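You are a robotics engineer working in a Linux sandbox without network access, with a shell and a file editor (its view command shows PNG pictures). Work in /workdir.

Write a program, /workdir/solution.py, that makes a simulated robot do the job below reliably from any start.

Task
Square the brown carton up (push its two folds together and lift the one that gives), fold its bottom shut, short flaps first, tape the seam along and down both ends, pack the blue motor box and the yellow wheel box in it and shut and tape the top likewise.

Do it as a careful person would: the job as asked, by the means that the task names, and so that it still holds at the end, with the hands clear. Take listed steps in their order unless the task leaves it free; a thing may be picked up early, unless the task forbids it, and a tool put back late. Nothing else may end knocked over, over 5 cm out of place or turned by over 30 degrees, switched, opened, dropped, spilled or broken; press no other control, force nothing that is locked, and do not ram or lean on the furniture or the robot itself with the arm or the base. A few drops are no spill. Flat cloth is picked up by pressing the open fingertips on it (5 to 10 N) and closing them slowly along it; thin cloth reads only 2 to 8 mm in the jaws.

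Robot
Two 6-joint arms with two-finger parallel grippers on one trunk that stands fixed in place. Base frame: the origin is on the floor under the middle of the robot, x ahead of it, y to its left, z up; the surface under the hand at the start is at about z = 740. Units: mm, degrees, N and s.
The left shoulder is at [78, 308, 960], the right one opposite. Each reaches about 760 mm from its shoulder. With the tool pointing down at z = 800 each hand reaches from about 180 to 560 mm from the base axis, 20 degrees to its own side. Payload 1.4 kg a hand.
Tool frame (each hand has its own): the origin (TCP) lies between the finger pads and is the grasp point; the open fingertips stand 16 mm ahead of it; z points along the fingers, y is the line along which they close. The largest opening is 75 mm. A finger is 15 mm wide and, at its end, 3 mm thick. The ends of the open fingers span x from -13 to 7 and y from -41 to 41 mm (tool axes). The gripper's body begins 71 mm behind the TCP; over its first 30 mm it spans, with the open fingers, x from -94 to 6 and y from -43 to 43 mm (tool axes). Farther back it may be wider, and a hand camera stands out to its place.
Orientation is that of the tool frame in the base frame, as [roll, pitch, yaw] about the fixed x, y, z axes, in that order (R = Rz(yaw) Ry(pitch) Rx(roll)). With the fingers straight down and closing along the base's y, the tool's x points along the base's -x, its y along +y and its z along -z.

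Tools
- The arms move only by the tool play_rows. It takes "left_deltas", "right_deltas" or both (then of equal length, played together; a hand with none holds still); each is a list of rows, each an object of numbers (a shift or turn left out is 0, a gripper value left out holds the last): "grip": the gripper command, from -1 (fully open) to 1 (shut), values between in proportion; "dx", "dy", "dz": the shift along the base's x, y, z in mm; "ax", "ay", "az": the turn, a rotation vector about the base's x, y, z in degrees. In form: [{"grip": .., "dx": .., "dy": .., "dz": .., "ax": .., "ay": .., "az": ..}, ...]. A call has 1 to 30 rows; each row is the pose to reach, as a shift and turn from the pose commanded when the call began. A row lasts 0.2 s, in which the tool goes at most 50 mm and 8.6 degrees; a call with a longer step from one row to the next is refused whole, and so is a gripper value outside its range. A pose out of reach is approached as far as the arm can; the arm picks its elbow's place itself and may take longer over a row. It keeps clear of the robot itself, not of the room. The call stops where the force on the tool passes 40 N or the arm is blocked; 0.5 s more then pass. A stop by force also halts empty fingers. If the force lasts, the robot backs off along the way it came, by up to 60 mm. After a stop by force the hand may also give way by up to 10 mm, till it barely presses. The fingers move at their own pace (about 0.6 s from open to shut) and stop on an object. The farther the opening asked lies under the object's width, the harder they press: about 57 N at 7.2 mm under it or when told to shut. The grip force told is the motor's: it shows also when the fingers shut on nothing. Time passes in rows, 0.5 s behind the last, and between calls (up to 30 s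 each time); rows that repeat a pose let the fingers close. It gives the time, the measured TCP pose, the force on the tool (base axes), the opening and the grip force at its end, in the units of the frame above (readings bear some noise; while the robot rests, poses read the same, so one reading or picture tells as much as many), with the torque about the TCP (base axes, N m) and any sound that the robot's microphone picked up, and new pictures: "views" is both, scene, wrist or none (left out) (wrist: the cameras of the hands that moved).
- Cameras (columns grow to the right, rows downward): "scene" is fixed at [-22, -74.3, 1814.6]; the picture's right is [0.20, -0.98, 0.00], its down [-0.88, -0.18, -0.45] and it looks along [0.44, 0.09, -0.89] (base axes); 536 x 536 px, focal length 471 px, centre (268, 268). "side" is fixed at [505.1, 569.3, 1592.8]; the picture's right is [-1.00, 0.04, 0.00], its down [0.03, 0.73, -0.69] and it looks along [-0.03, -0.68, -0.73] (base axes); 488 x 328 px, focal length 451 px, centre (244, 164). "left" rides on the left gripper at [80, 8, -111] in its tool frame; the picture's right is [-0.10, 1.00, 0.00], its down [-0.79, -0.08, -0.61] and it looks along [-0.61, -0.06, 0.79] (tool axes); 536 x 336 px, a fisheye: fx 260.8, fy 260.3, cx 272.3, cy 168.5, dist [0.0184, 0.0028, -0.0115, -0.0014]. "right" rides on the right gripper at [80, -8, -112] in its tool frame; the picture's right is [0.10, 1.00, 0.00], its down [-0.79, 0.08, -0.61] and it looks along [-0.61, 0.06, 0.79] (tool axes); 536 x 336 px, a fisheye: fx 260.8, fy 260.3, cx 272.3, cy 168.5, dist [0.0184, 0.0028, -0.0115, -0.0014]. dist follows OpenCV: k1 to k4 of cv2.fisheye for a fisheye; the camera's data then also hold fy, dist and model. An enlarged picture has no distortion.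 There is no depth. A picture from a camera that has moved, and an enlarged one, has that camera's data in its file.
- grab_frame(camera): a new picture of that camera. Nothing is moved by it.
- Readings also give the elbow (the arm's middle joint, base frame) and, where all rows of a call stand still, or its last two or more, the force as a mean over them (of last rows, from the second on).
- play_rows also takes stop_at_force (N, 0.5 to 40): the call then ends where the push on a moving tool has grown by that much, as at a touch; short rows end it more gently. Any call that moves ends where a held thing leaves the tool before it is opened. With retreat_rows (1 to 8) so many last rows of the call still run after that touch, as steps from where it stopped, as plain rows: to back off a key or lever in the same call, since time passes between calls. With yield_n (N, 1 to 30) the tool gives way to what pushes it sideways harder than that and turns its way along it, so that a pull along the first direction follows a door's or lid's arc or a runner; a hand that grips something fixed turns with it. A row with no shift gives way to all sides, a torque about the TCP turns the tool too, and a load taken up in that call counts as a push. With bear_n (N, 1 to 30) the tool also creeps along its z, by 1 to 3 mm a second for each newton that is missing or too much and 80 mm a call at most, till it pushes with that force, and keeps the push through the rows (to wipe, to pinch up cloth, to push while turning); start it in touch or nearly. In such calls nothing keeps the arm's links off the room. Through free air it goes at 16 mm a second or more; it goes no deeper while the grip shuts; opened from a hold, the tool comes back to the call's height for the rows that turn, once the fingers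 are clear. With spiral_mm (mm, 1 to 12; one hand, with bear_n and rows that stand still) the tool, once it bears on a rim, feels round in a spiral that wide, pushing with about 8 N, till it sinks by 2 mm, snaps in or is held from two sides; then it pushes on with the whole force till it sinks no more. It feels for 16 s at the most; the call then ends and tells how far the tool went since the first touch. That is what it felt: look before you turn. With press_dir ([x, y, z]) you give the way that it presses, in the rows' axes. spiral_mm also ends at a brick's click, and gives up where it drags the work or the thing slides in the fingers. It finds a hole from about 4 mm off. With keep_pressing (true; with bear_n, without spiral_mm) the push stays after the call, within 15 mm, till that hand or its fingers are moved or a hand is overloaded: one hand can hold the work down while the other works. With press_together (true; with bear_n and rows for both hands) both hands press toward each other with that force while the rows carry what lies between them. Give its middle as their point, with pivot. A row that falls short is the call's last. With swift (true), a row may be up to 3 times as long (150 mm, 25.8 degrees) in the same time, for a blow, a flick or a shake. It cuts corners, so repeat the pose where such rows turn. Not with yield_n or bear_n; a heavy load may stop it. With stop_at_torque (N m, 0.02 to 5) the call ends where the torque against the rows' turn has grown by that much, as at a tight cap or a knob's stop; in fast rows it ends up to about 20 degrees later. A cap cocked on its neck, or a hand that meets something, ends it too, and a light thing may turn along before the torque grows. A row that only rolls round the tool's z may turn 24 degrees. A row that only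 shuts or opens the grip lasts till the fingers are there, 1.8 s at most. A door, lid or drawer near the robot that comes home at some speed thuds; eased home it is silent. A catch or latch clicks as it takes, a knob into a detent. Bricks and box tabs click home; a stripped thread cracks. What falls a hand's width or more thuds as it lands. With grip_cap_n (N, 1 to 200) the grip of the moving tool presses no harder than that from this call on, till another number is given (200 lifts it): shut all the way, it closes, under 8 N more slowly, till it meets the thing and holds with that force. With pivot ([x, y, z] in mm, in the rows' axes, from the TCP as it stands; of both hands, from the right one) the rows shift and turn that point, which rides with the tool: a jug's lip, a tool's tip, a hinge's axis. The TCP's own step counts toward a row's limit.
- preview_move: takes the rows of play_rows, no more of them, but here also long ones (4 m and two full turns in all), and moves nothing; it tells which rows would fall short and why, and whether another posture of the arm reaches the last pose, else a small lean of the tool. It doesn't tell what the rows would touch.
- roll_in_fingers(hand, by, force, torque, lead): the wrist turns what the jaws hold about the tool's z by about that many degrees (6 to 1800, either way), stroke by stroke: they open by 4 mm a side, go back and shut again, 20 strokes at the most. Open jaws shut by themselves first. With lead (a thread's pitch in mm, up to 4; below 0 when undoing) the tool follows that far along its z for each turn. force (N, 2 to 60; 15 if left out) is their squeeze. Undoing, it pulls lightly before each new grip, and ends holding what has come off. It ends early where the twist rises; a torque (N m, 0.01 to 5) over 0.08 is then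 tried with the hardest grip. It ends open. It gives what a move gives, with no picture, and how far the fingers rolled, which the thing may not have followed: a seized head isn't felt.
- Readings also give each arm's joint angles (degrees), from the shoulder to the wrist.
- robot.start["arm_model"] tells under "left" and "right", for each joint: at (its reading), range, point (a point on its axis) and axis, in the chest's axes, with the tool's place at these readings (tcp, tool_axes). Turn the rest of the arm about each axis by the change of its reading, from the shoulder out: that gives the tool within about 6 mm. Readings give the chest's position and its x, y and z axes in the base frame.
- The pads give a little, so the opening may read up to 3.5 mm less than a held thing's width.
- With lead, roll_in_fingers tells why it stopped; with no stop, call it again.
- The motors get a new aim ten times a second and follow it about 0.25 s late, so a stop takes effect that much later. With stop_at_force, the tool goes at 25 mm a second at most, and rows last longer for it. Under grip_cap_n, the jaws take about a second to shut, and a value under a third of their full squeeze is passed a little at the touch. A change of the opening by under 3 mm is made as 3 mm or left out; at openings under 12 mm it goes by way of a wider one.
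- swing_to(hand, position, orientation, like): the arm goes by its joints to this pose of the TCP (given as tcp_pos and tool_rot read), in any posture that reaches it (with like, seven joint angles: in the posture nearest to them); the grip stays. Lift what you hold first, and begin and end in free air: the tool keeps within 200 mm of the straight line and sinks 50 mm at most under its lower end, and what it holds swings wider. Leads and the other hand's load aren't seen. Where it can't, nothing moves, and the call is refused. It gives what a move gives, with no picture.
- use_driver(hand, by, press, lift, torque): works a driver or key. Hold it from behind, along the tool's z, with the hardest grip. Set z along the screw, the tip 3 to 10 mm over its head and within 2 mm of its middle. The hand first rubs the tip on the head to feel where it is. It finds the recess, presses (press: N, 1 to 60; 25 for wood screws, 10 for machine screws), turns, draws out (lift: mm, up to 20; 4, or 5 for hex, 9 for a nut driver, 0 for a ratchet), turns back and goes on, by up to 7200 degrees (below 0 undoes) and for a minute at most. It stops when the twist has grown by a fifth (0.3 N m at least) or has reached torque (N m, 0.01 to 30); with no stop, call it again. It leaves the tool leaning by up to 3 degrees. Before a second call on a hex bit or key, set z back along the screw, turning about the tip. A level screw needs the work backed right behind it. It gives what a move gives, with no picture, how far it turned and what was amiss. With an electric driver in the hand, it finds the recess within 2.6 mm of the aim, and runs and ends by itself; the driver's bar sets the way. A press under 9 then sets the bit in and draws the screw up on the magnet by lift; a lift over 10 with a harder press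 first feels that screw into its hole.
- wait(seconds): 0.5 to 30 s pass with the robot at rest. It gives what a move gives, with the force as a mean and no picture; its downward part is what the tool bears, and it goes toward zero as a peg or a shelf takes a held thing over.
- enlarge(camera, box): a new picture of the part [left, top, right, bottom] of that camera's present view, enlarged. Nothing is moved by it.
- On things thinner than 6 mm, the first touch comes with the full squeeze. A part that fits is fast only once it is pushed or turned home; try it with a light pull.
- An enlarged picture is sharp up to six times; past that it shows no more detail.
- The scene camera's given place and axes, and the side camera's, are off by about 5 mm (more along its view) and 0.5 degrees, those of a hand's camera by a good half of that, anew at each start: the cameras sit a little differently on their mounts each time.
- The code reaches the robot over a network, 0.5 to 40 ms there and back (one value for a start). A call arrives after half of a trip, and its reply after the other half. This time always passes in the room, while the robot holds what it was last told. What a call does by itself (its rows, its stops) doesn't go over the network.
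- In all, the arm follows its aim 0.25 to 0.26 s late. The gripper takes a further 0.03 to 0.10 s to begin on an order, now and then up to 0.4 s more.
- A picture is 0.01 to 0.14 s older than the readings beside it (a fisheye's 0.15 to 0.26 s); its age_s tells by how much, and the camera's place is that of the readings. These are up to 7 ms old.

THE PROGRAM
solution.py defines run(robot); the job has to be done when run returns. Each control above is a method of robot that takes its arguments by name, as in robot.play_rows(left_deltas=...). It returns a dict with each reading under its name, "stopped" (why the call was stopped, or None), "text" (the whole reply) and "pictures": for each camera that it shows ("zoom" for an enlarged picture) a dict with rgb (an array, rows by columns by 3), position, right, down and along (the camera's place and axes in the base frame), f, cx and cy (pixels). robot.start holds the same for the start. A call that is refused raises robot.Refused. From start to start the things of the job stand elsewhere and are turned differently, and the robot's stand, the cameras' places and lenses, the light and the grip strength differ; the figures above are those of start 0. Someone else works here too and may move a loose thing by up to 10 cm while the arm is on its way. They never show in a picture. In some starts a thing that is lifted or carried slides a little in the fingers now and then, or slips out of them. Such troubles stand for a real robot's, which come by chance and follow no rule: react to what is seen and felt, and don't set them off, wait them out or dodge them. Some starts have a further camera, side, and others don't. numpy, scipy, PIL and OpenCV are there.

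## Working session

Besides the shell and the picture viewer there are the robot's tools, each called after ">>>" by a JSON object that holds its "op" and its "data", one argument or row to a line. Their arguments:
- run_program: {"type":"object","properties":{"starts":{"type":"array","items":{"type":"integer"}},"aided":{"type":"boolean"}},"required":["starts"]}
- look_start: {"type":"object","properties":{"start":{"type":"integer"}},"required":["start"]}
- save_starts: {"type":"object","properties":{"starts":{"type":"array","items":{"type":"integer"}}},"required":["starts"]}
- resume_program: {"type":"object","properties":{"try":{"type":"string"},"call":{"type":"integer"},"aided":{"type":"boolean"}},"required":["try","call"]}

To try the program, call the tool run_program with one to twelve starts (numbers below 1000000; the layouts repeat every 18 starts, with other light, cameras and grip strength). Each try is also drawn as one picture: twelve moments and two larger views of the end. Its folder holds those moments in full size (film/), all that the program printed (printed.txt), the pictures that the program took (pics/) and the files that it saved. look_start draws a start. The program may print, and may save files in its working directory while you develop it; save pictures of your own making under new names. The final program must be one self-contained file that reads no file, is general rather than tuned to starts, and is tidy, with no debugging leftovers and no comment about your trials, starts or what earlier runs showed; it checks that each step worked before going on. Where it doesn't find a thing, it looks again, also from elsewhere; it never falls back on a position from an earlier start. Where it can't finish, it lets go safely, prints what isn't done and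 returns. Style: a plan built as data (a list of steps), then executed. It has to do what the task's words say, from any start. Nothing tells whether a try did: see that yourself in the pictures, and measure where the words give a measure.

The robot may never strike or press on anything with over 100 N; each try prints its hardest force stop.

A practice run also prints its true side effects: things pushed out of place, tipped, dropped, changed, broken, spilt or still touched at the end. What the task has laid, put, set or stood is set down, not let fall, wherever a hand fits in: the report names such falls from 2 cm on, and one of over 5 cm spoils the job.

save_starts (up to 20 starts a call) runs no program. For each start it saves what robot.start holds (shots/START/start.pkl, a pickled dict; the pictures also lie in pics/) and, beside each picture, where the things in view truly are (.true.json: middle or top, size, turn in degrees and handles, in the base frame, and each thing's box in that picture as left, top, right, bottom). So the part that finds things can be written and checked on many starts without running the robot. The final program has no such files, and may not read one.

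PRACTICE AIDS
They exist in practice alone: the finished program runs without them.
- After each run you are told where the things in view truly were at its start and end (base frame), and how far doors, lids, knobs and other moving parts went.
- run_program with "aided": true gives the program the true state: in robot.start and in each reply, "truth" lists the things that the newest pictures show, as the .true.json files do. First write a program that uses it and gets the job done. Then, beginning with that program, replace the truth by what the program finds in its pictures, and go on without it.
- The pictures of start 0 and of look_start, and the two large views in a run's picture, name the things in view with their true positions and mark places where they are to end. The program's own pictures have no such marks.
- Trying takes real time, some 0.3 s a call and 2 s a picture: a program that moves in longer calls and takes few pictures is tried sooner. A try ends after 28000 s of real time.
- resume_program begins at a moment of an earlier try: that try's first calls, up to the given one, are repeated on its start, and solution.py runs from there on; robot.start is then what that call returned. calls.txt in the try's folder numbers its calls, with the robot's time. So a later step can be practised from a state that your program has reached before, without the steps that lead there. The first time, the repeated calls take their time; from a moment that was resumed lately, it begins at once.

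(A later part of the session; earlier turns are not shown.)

View /workdir/v/a.png

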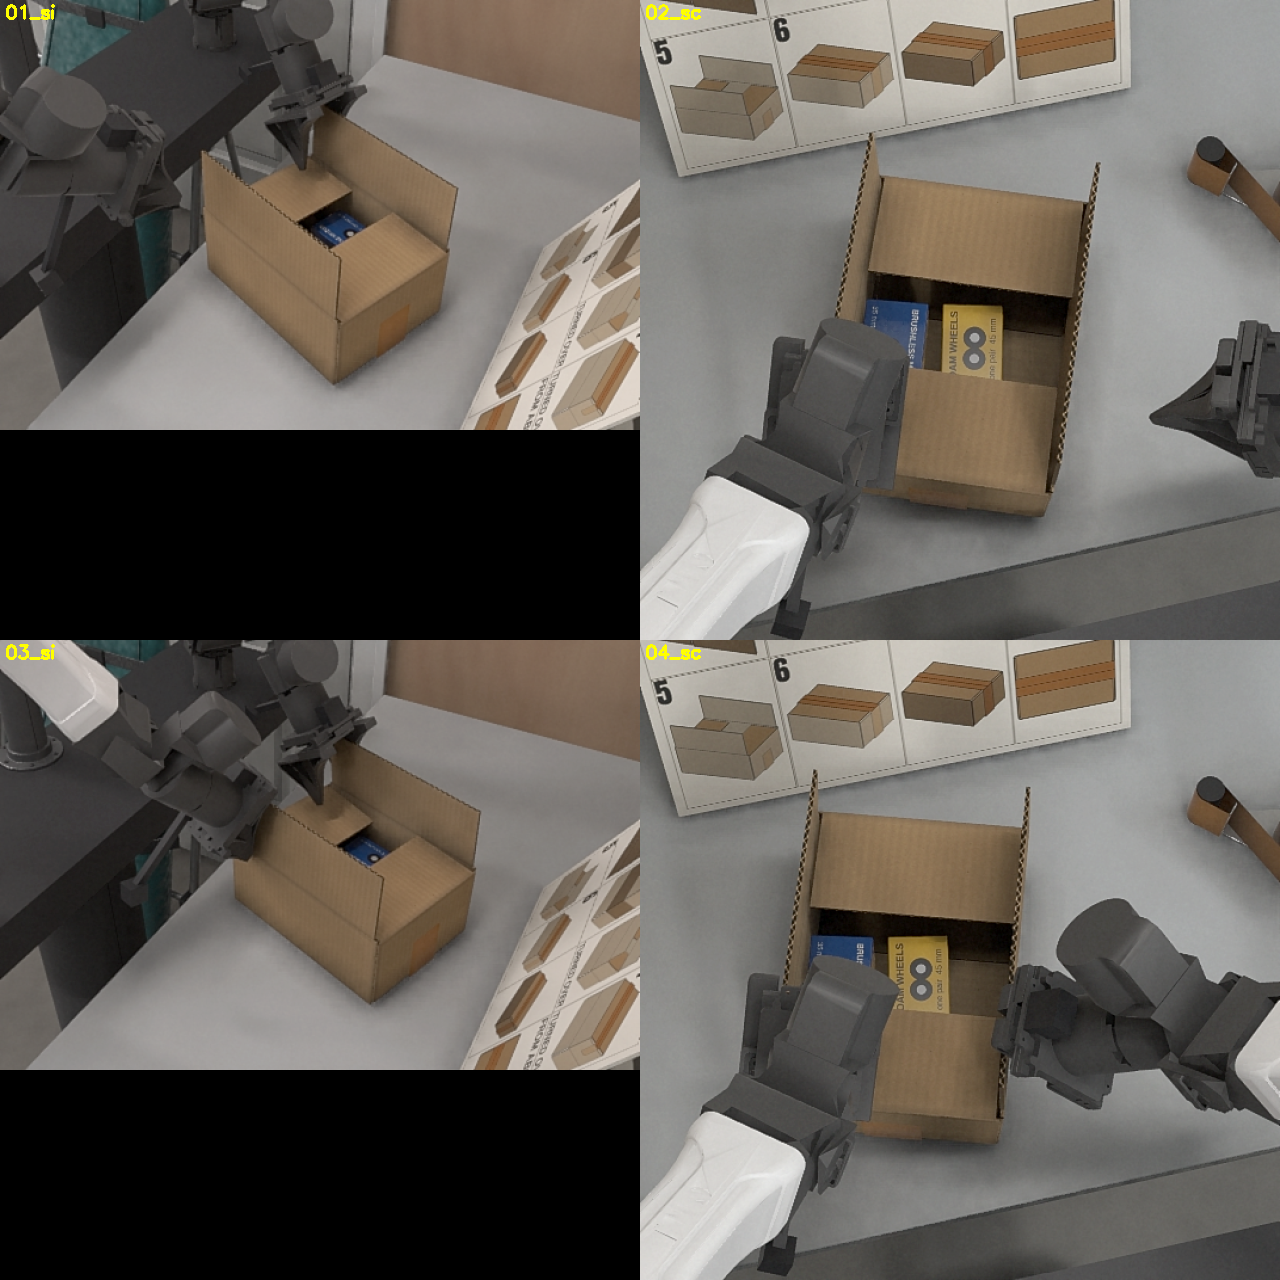

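```bash
cd /workdir; ls; wc -l src/*.py dev/*.py
```

```text
dev
pics
runs
shots
solution.py
src
start0
v
   108 src/10_geometry.py
   106 src/20_arm.py
    73 src/30_plan.py
    71 src/40_hands.py
   135 src/50_things.py
   211 src/60_strokes.py
    76 src/65_places.py
   133 src/70_job.py
    43 dev/cam.py
    21 dev/dry.py
    21 dev/dry2.py
    40 dev/dv.py
    14 dev/dv2.py
    17 dev/e1.py
    21 dev/e10.py
    20 dev/e11.py
    15 dev/e12.py
    22 dev/e13.py
    18 dev/e14.py
    26 dev/e15.py
    22 dev/e16.py
    17 dev/e17.py
    39 dev/e18.py
    27 dev/e19.py
    23 dev/e2.py
    23 dev/e20.py
    22 dev/e21.py
    22 dev/e22.py
    25 dev/e3.py
    11 dev/e4.py
    20 dev/e5.py
    23 dev/e6.py
    19 dev/e7.py
    17 dev/e8.py
    19 dev/e9.py
    20 dev/f1.py
     8 dev/f2.py
     8 dev/f3.py
    12 dev/f4.py
    21 dev/g1.py
    14 dev/g2.py
    49 dev/gun.py
    44 dev/head.py
   110 dev/kin.py
    14 dev/lay.py
     5 dev/lay2.py
    21 dev/maps.py
    12 dev/maps2.py
    21 dev/places.py
    18 dev/sheet.py
    10 dev/show.py
    10 dev/t2.py
    10 dev/t_kin.py
   114 dev/xb.py
  2041 total
```

```bash
cd /workdir; cat src/10_geometry.py src/20_arm.py src/30_plan.py src/40_hands.py
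```

```text
import math
from collections import namedtuple

import cv2
import numpy as np
from scipy.spatial.transform import Rotation

# ----------------------------------------------------------------------------------------- geometry
# Lengths are in mm, angles in degrees and forces in N, all in the base frame.

D2R = math.pi / 180
UP = np.array([0.0, 0.0, 1.0])
FLAT = np.array([1.0, 1.0, 0.0])
TABLE = 740.0


def vec(*values):
    return np.array(values, float)


def size(v):
    return np.linalg.norm(v, axis=-1)


def unit(v):
    v = np.asarray(v, float)
    return v / (size(v)[..., None] + 1e-12)


def dot(a, b):
    return np.sum(a * b, -1)


def sin(angle):
    return np.sin(np.multiply(angle, D2R))


def cos(angle):
    return np.cos(np.multiply(angle, D2R))


def atan2(y, x):
    return np.arctan2(y, x) / D2R


def wrap(angle, period=360):
    return (angle + period / 2) % period - period / 2


def mix(a, b, angle):
    """The direction a, turned by an angle towards the direction b at right angles to it."""
    return a * cos(angle)[..., None] + b * sin(angle)[..., None]


def heading(angle):
    return mix(vec(1, 0, 0), vec(0, 1, 0), angle)


def bearing(v):
    return atan2(v[..., 1], v[..., 0])


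def turn(rotvec):
    rotvec = np.asarray(rotvec, float)
    return Rotation.from_rotvec(rotvec.reshape(-1, 3) * D2R).as_matrix().reshape(rotvec.shape + (3,))


def turn_between(start, end):
    return Rotation.from_matrix(end @ start.T).as_rotvec() / D2R


def axes(z, x):
    """The orientation whose z axis is z and whose x axis is as near to x as it can be."""
    z = unit(z)
    x = unit(x - z * dot(x, z))
    return np.column_stack([x, np.cross(z, x), z])


Solid = namedtuple('Solid', 'centre axes half')


def block(centre, yaw, *lengths):
    return Solid(centre, turn(UP * yaw), vec(*lengths) / 2)


def distance(points, solids):
    """Signed distance from each point to the nearest solid."""
    flat = points.reshape(-1, 3).astype(np.float32)
    best = np.full(len(flat), 500, np.float32)
    for centre, R, half in solids:
        x, y, z = np.abs(R.T.astype(np.float32) @ flat.T - (centre @ R).astype(np.float32)[:, None]) \
            - half.astype(np.float32)[:, None]
        outside = np.sqrt(np.maximum(x, 0) ** 2 + np.maximum(y, 0) ** 2 + np.maximum(z, 0) ** 2)
        np.minimum(best, outside + np.minimum(np.maximum(np.maximum(x, y), z), 0), out=best)
    return best.reshape(points.shape[:-1])


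def search(cost, start, spread, rounds=10, crowd=120, shrink=0.72):
    """Minimises a cost that rates many candidates at once, by a narrowing random search."""
    noise = np.random.default_rng(0)
    best = np.atleast_2d(np.asarray(start, float))
    for i in range(rounds):
        parents = best[noise.integers(len(best), size=crowd)]
        tried = np.vstack([best, parents + noise.normal(size=parents.shape) * spread * shrink ** i])
        best = tried[np.argsort(cost(tried))[:4]]
    return best[0]


# ---------------------------------------------------------------------------------------- arm model

SIDE = {'left': 1.0, 'right': -1.0}
OTHER = {'left': 'right', 'right': 'left'}
MOUNT = {hand: vec(60, 300 * side, 960) for hand, side in SIDE.items()}
LOWEST, HIGHEST = vec(-148, -88, 22, -88, 2, -118), vec(173, 118, 175, 88, 178, 118)
SHOULDER, UPPER_ARM, FOREARM, CRANK, WRIST = 20.0, 264.0, 252.2, 13.76, 74.0
TOOL = vec(44.5, 0, 166.1)
STIFFNESS = vec(245, 240, 135, 17, 15, 10) * 1000 * D2R    # N mm for each degree
WIDEST = 75.0
TIP = vec(2, 0, 12)                                        # middle of the shut fingers' end
TRUNK = [block(vec(25, 0, 865), 0, 270, 840, 64), block(vec(-60, 0, 1350), 0, 90, 90, 1000)] \
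    + [block(mount - UP * 20, 0, 110, 110, 130) for mount in MOUNT.values()]

# The hand as balls (x, y, z, radius) in the tool frame; a finger's y counts from its pad.
FINGER = np.array([(x, y, z, r) for xs, y, z, r in (
    ((2, -8), 3, -6, 5), ((2, -12, -26), 4, -22, 6), ((0, -21, -42), 9, -41, 10),
    ((-5, -30, -55, -78), 15, -61, 15)) for x in xs], float)
PALM = np.array([(x, y, -83, 14) for x in (-7, -32, -57, -81) for y in (-31, 0, 31)] + [
    (-44.5, 0, -112, 31), (-44.5, 0, -140, 32),
    (10, 0, -115, 13), (35, 0, -117, 13), (60, 0, -120, 13), (87, 0, -123, 19)], float)
# The arm as balls: after which joint, how far towards the next one, radius.
LIMBS = ((1, 0.6, 45), (1, 1.0, 52), (2, 0.25, 42), (2, 0.5, 42), (2, 0.75, 42), (2, 1.0, 45),
         (3, 0.5, 42), (4, 0.0, 35), (4, 0.5, 34), (4, 1.0, 36))

Chain = namedtuple('Chain', 'tcp R origins axes')


def chain(hand, q):
    """Tool pose, joint origins and joint axes for joint angles."""
    side = SIDE[hand]
    q = np.moveaxis(np.asarray(q, float), -1, 0)
    out = heading(-side * q[0])
    across = np.cross(UP, out)
    pitch = q[1] + q[2] + q[3]
    shoulder = MOUNT[hand] + SHOULDER * out
    elbow = shoulder + UPPER_ARM * mix(UP, out, q[1])
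    wrist = elbow + FOREARM * mix(UP, out, q[1] + q[2] - CRANK)
    hub = wrist + WRIST * mix(UP, out, pitch)
    under = mix(UP, out, pitch + 90)
    z = mix(mix(UP, out, pitch), across, side * (q[4] - 90))
    x = mix(under, np.cross(z, under), -side * q[5])
    R = np.stack([x, np.cross(z, x), z], -1)
    motor = hub - 72 * under
    return Chain(hub + R @ TOOL, R, np.stack([MOUNT[hand] + 0 * out, shoulder, elbow, wrist, motor, hub], -2),
                 np.stack([-side * UP + 0 * out, across, across, across, -side * under, -side * z], -2))


def joints(hand, tcp, R):
    """Joint angles for a tool pose, and how much farther the arm could stretch."""
    side = SIDE[hand]
    hub = tcp - R @ TOOL - MOUNT[hand]
    out = unit(hub * FLAT)
    x, z = R[..., 0], R[..., 2]
    pitch = atan2(dot(z, out), z[..., 2]) % 360
    ahead = dot(hub, out) - SHOULDER - WRIST * sin(pitch)
    above = hub[..., 2] - WRIST * cos(pitch)
    span = np.hypot(ahead, above)
    bend = np.arccos(np.clip((span ** 2 - UPPER_ARM ** 2 - FOREARM ** 2) / (2 * UPPER_ARM * FOREARM), -1, 1)) / D2R
    lift = atan2(ahead, above) - atan2(FOREARM * sin(bend), UPPER_ARM + FOREARM * cos(bend))
    swing = np.arcsin(np.clip(dot(z, np.cross(UP, out)), -1, 1)) / D2R
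    under = mix(UP, out, pitch + 90)
    roll = atan2(dot(np.cross(under, x), z), dot(under, x))
    q = np.stack([-side * bearing(hub), lift, bend + CRANK, pitch - lift - bend - CRANK,
                  90 + side * swing, -side * roll], -1)
    return q, UPPER_ARM + FOREARM - span


def give(links, at, force):
    """How far the soft joints must be told beyond their angles to push with a force at a point."""
    return dot(np.cross(links.axes, at[..., None, :] - links.origins), force[..., None, :]) / STIFFNESS


def slack(q):
    return np.minimum(q - LOWEST, HIGHEST - q).min(-1)


def hull(links, width, load=()):
    """Centres and radii of balls that cover the hand, what it holds and the arm."""
    fingers = [(FINGER + vec(0, width / 2, 0, 0)) * vec(1, sign, 1, 1) for sign in (1, -1)]
    balls = np.vstack(fingers + [PALM, np.reshape(load, (-1, 4))])
    centres = links.tcp[..., None, :] + balls[:, :3] @ np.swapaxes(links.R, -1, -2)
    o = links.origins
    limbs = np.stack([o[..., k, :] * (1 - u) + o[..., k + 1, :] * u for k, u, _ in LIMBS], -2)
    return np.concatenate([centres, limbs], -2), np.append(balls[:, 3], [r for _, _, r in LIMBS])


def arm_solids(hand, q, width=WIDEST):
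    """An arm as an obstacle for the other one."""
    links = chain(hand, q)
    parts = [Solid(links.tcp + links.R @ vec(*centre), links.R, vec(*half)) for centre, half in (
        ((-10, 0, -8), (20, width / 2 + 10, 24)), ((-42, 0, -62), (52, max(45, width / 2 + 30), 32)),
        ((-44, 0, -135), (32, 32, 45)), ((50, 0, -120), (55, 20, 20)))]
    for k in (1, 2, 3, 4):
        a, b = links.origins[k:k + 2]
        parts.append(Solid((a + b) / 2, axes(b - a, links.axes[3]), vec(38, 38, size(b - a) / 2 + 32)))
    return parts


def apart(left, right):
    """The least clearance between the arms, for lists of (joint angles, opening) played in step."""
    balls = [hull(chain('left', q), width) for q, width in left]
    return min((distance(centres, arm_solids('right', *other)) - radii).min()
               for (centres, radii), other in zip(balls, right))


# ---------------------------------------------------------------------------------- motion planning

# One station of a stroke: where the working point of the hand is, the tool's usual orientation there,
# the force with which it pushes, the jaws' opening, the shape that the work has by then, and the share
# of the stroke's freedom to lean that applies there.
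Station = namedtuple('Station', 'at R push width solids loose', defaults=(0 * UP, 0.0, (), 1.0))
Stroke = namedtuple('Stroke', 'q widths margin cost')


def shortfall(margin, wanted):
    return np.maximum(wanted - margin, 0) ** 2 + 12 * np.maximum(-margin, 0) ** 2


def aim(hand, stations, room, point=TIP, lean=(0, 0, 0), drift=1.0, loath=0.002, load=(), weight=None, rounds=10):
    """Joint commands for a stroke. The tool may depart from its usual orientation by up to lean about
    its own axes, so as to keep within the joints' ranges and clear of the room; drift is how much
    that departure may change along the stroke. Weight is (tool point, N) of what the hand carries."""
    at, usual, push = (np.array([station[k] for station in stations], float) for k in range(3))
    along = np.linspace(-1, 1, len(stations))[:, None] * drift
    lean = vec(*lean) * vec(*(station.loose for station in stations))[:, None]

    def rate(choice):
        away = choice[:, None, :3] + choice[:, None, 3:] * along
        tilt = away[..., :2] / np.maximum(size(away[..., :2]), 1)[..., None]
        away = np.concatenate([tilt, np.clip(away[..., 2:], -1, 1)], -1) * lean
        R = usual @ turn(away * FLAT) @ turn(away * UP)
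        q, stretch = joints(hand, at - R @ point, R)
        links = chain(hand, q)
        told = q + give(links, at, push)
        if weight:
            told = told + give(links, links.tcp + links.R @ weight[0], UP * weight[1])
        free = np.minimum(np.minimum(slack(q), slack(told)), 0.6 * stretch)
        far, near = [], []
        for k, station in enumerate(stations):
            centres, radii = hull(Chain(*(part[:, k] for part in links)), station.width, load)
            above = centres[..., 2] - radii - TABLE + 24 * (radii < 11)
            far.append(np.minimum(distance(centres, room) - radii, above + 8).min(-1))
            near.append((distance(centres, station.solids) - radii).min(-1))
        far, near = np.stack(far, 1), np.stack(near, 1)
        cost = (shortfall(free, 12) + 0.5 * shortfall(0.6 * stretch, 12) + shortfall(far / 2, 12)
                + shortfall(near, 12) + loath * dot(away * vec(1, 1, 0.4), away)).mean(1) \
            + 0.002 * (np.diff(q, axis=1) ** 2).sum((1, 2))
        return told, np.minimum(free, np.minimum(far, near + 3)).min(1), cost

    choice = np.zeros(6)
    if lean.any():
        choice = search(lambda c: rate(c)[2], choice, vec(0.6, 0.6, 0.5, 0.2, 0.2, 0.15), rounds)
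    told, margin, cost = rate(choice[None])
    return Stroke(told[0], [station.width for station in stations], margin[0], cost[0])


def route(hand, start, goal, room, width, load=()):
    """A curve in joint space through free air, and its least clearance away from its ends."""
    t = np.linspace(0, 1, 31)[:, None]
    wanted = np.minimum(45, 8 + 300 * np.minimum(t, 1 - t))[:, 0]

    def rate(bulge):
        q = start + (goal - start) * t + 3 * t * (1 - t) * ((1 - t) * bulge[:, None, :6] + t * bulge[:, None, 6:])
        centres, radii = hull(chain(hand, q), width, load)
        clear = (np.minimum(distance(centres, room), centres[..., 2] - TABLE) - radii).min(-1)
        travel = size(np.diff(centres[:, :, 0], axis=1)).sum(1)
        cost = (shortfall(clear, wanted) + 10 * shortfall(slack(q), 6)).mean(1) \
            + 0.01 * travel + 0.001 * dot(bulge, bulge)
        return q, clear, cost

    bulge = np.zeros(12)
    if (rate(bulge[None])[1][0] < 0.8 * wanted).any():
        raised = [np.tile(vec(0, -25, 5, 0, 0, 0) * k, 2) for k in range(3)]
        bulge = search(lambda b: rate(b)[2], raised, 20, rounds=9, crowd=70, shrink=0.78)
    q, clear, _ = rate(bulge[None])
    return q[0], clear[0, 3:-3].min()


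# -------------------------------------------------------------------------------------------- hands

class Trouble(Exception):
    """A step did not go as it should."""


class Hands:
    """Plays joint paths as rows, and keeps the readings and the commanded poses."""

    def __init__(self, robot):
        self.robot = robot
        self.read = dict(robot.start)
        self.told = {hand: self.pose(hand) for hand in SIDE}
        self.heard = ''

    def pose(self, hand):
        return (np.array(self.read[hand + '_tcp_pos'], float),
                Rotation.from_euler('xyz', self.read[hand + '_tool_rot'], degrees=True).as_matrix())

    def q(self, hand):
        return joints(hand, *self.told[hand])[0]

    def width(self, hand):
        return self.read[hand + '_width']

    def note(self, reply):
        self.read.update(reply)
        self.heard += ''.join(line for line in reply['text'].split('\n') if line.startswith('heard'))

    def wait(self, seconds):
        self.note(self.robot.wait(seconds=seconds))

    def send(self, rows, grip=None, **options):
        """Plays lists of tool poses, one pose a row."""
        for first in range(0, len(next(iter(rows.values()))), 30):
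            call = {}
            for hand, poses in rows.items():
                tcp, R = self.told[hand]
                call[hand + '_deltas'] = [
                    dict(zip(('dx', 'dy', 'dz', 'ax', 'ay', 'az'), map(float, [*(p - tcp), *turn_between(R, Q)])),
                         **({} if grip is None else {'grip': float(grip)})) for p, Q in poses[first:first + 30]]
            reply = self.robot.play_rows(**call, **options)
            self.note(reply)
            if reply['stopped'] or 'out of reach' in reply['text']:
                for hand in SIDE if 'measured one' in reply['text'] else rows:
                    self.told[hand] = self.pose(hand)
                raise Trouble(reply['stopped'] or 'a pose was out of reach')
            for hand, poses in rows.items():
                self.told[hand] = poses[first:first + 30][-1]

    def follow(self, paths, pace=10, rest=0):
        """Moves the hands in step through lists of joint angles, by at most pace mm a row."""
        goals = {hand: chain(hand, np.reshape(path, (-1, 6))) for hand, path in paths.items()}
        rows = {hand: [self.told[hand]] for hand in paths}
        for k in range(len(next(iter(goals.values())).tcp)):
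            legs = {hand: (*rows[hand][-1], goal.tcp[k] - rows[hand][-1][0],
                           turn_between(rows[hand][-1][1], goal.R[k])) for hand, goal in goals.items()}
            count = math.ceil(max(max(size(shift) / pace, size(twist) / min(7, 2 + pace / 4), 1e-3)
                                  for _, _, shift, twist in legs.values()))
            for hand, (p, R, shift, twist) in legs.items():
                rows[hand] += [(p + shift * i / count, turn(twist * i / count) @ R) for i in range(1, count + 1)]
        self.send({hand: poses[1:] + poses[-1:] * rest for hand, poses in rows.items()})

    def shift(self, shifts, pace=10, rest=0):
        self.follow({hand: joints(hand, self.told[hand][0] + by, self.told[hand][1])[0]
                     for hand, by in shifts.items()}, pace, rest)

    def jaws(self, hands, width, **options):
        self.send({hand: [self.told[hand]] * 4 for hand in hands}, 1 - 2 * width / WIDEST, **options)
```

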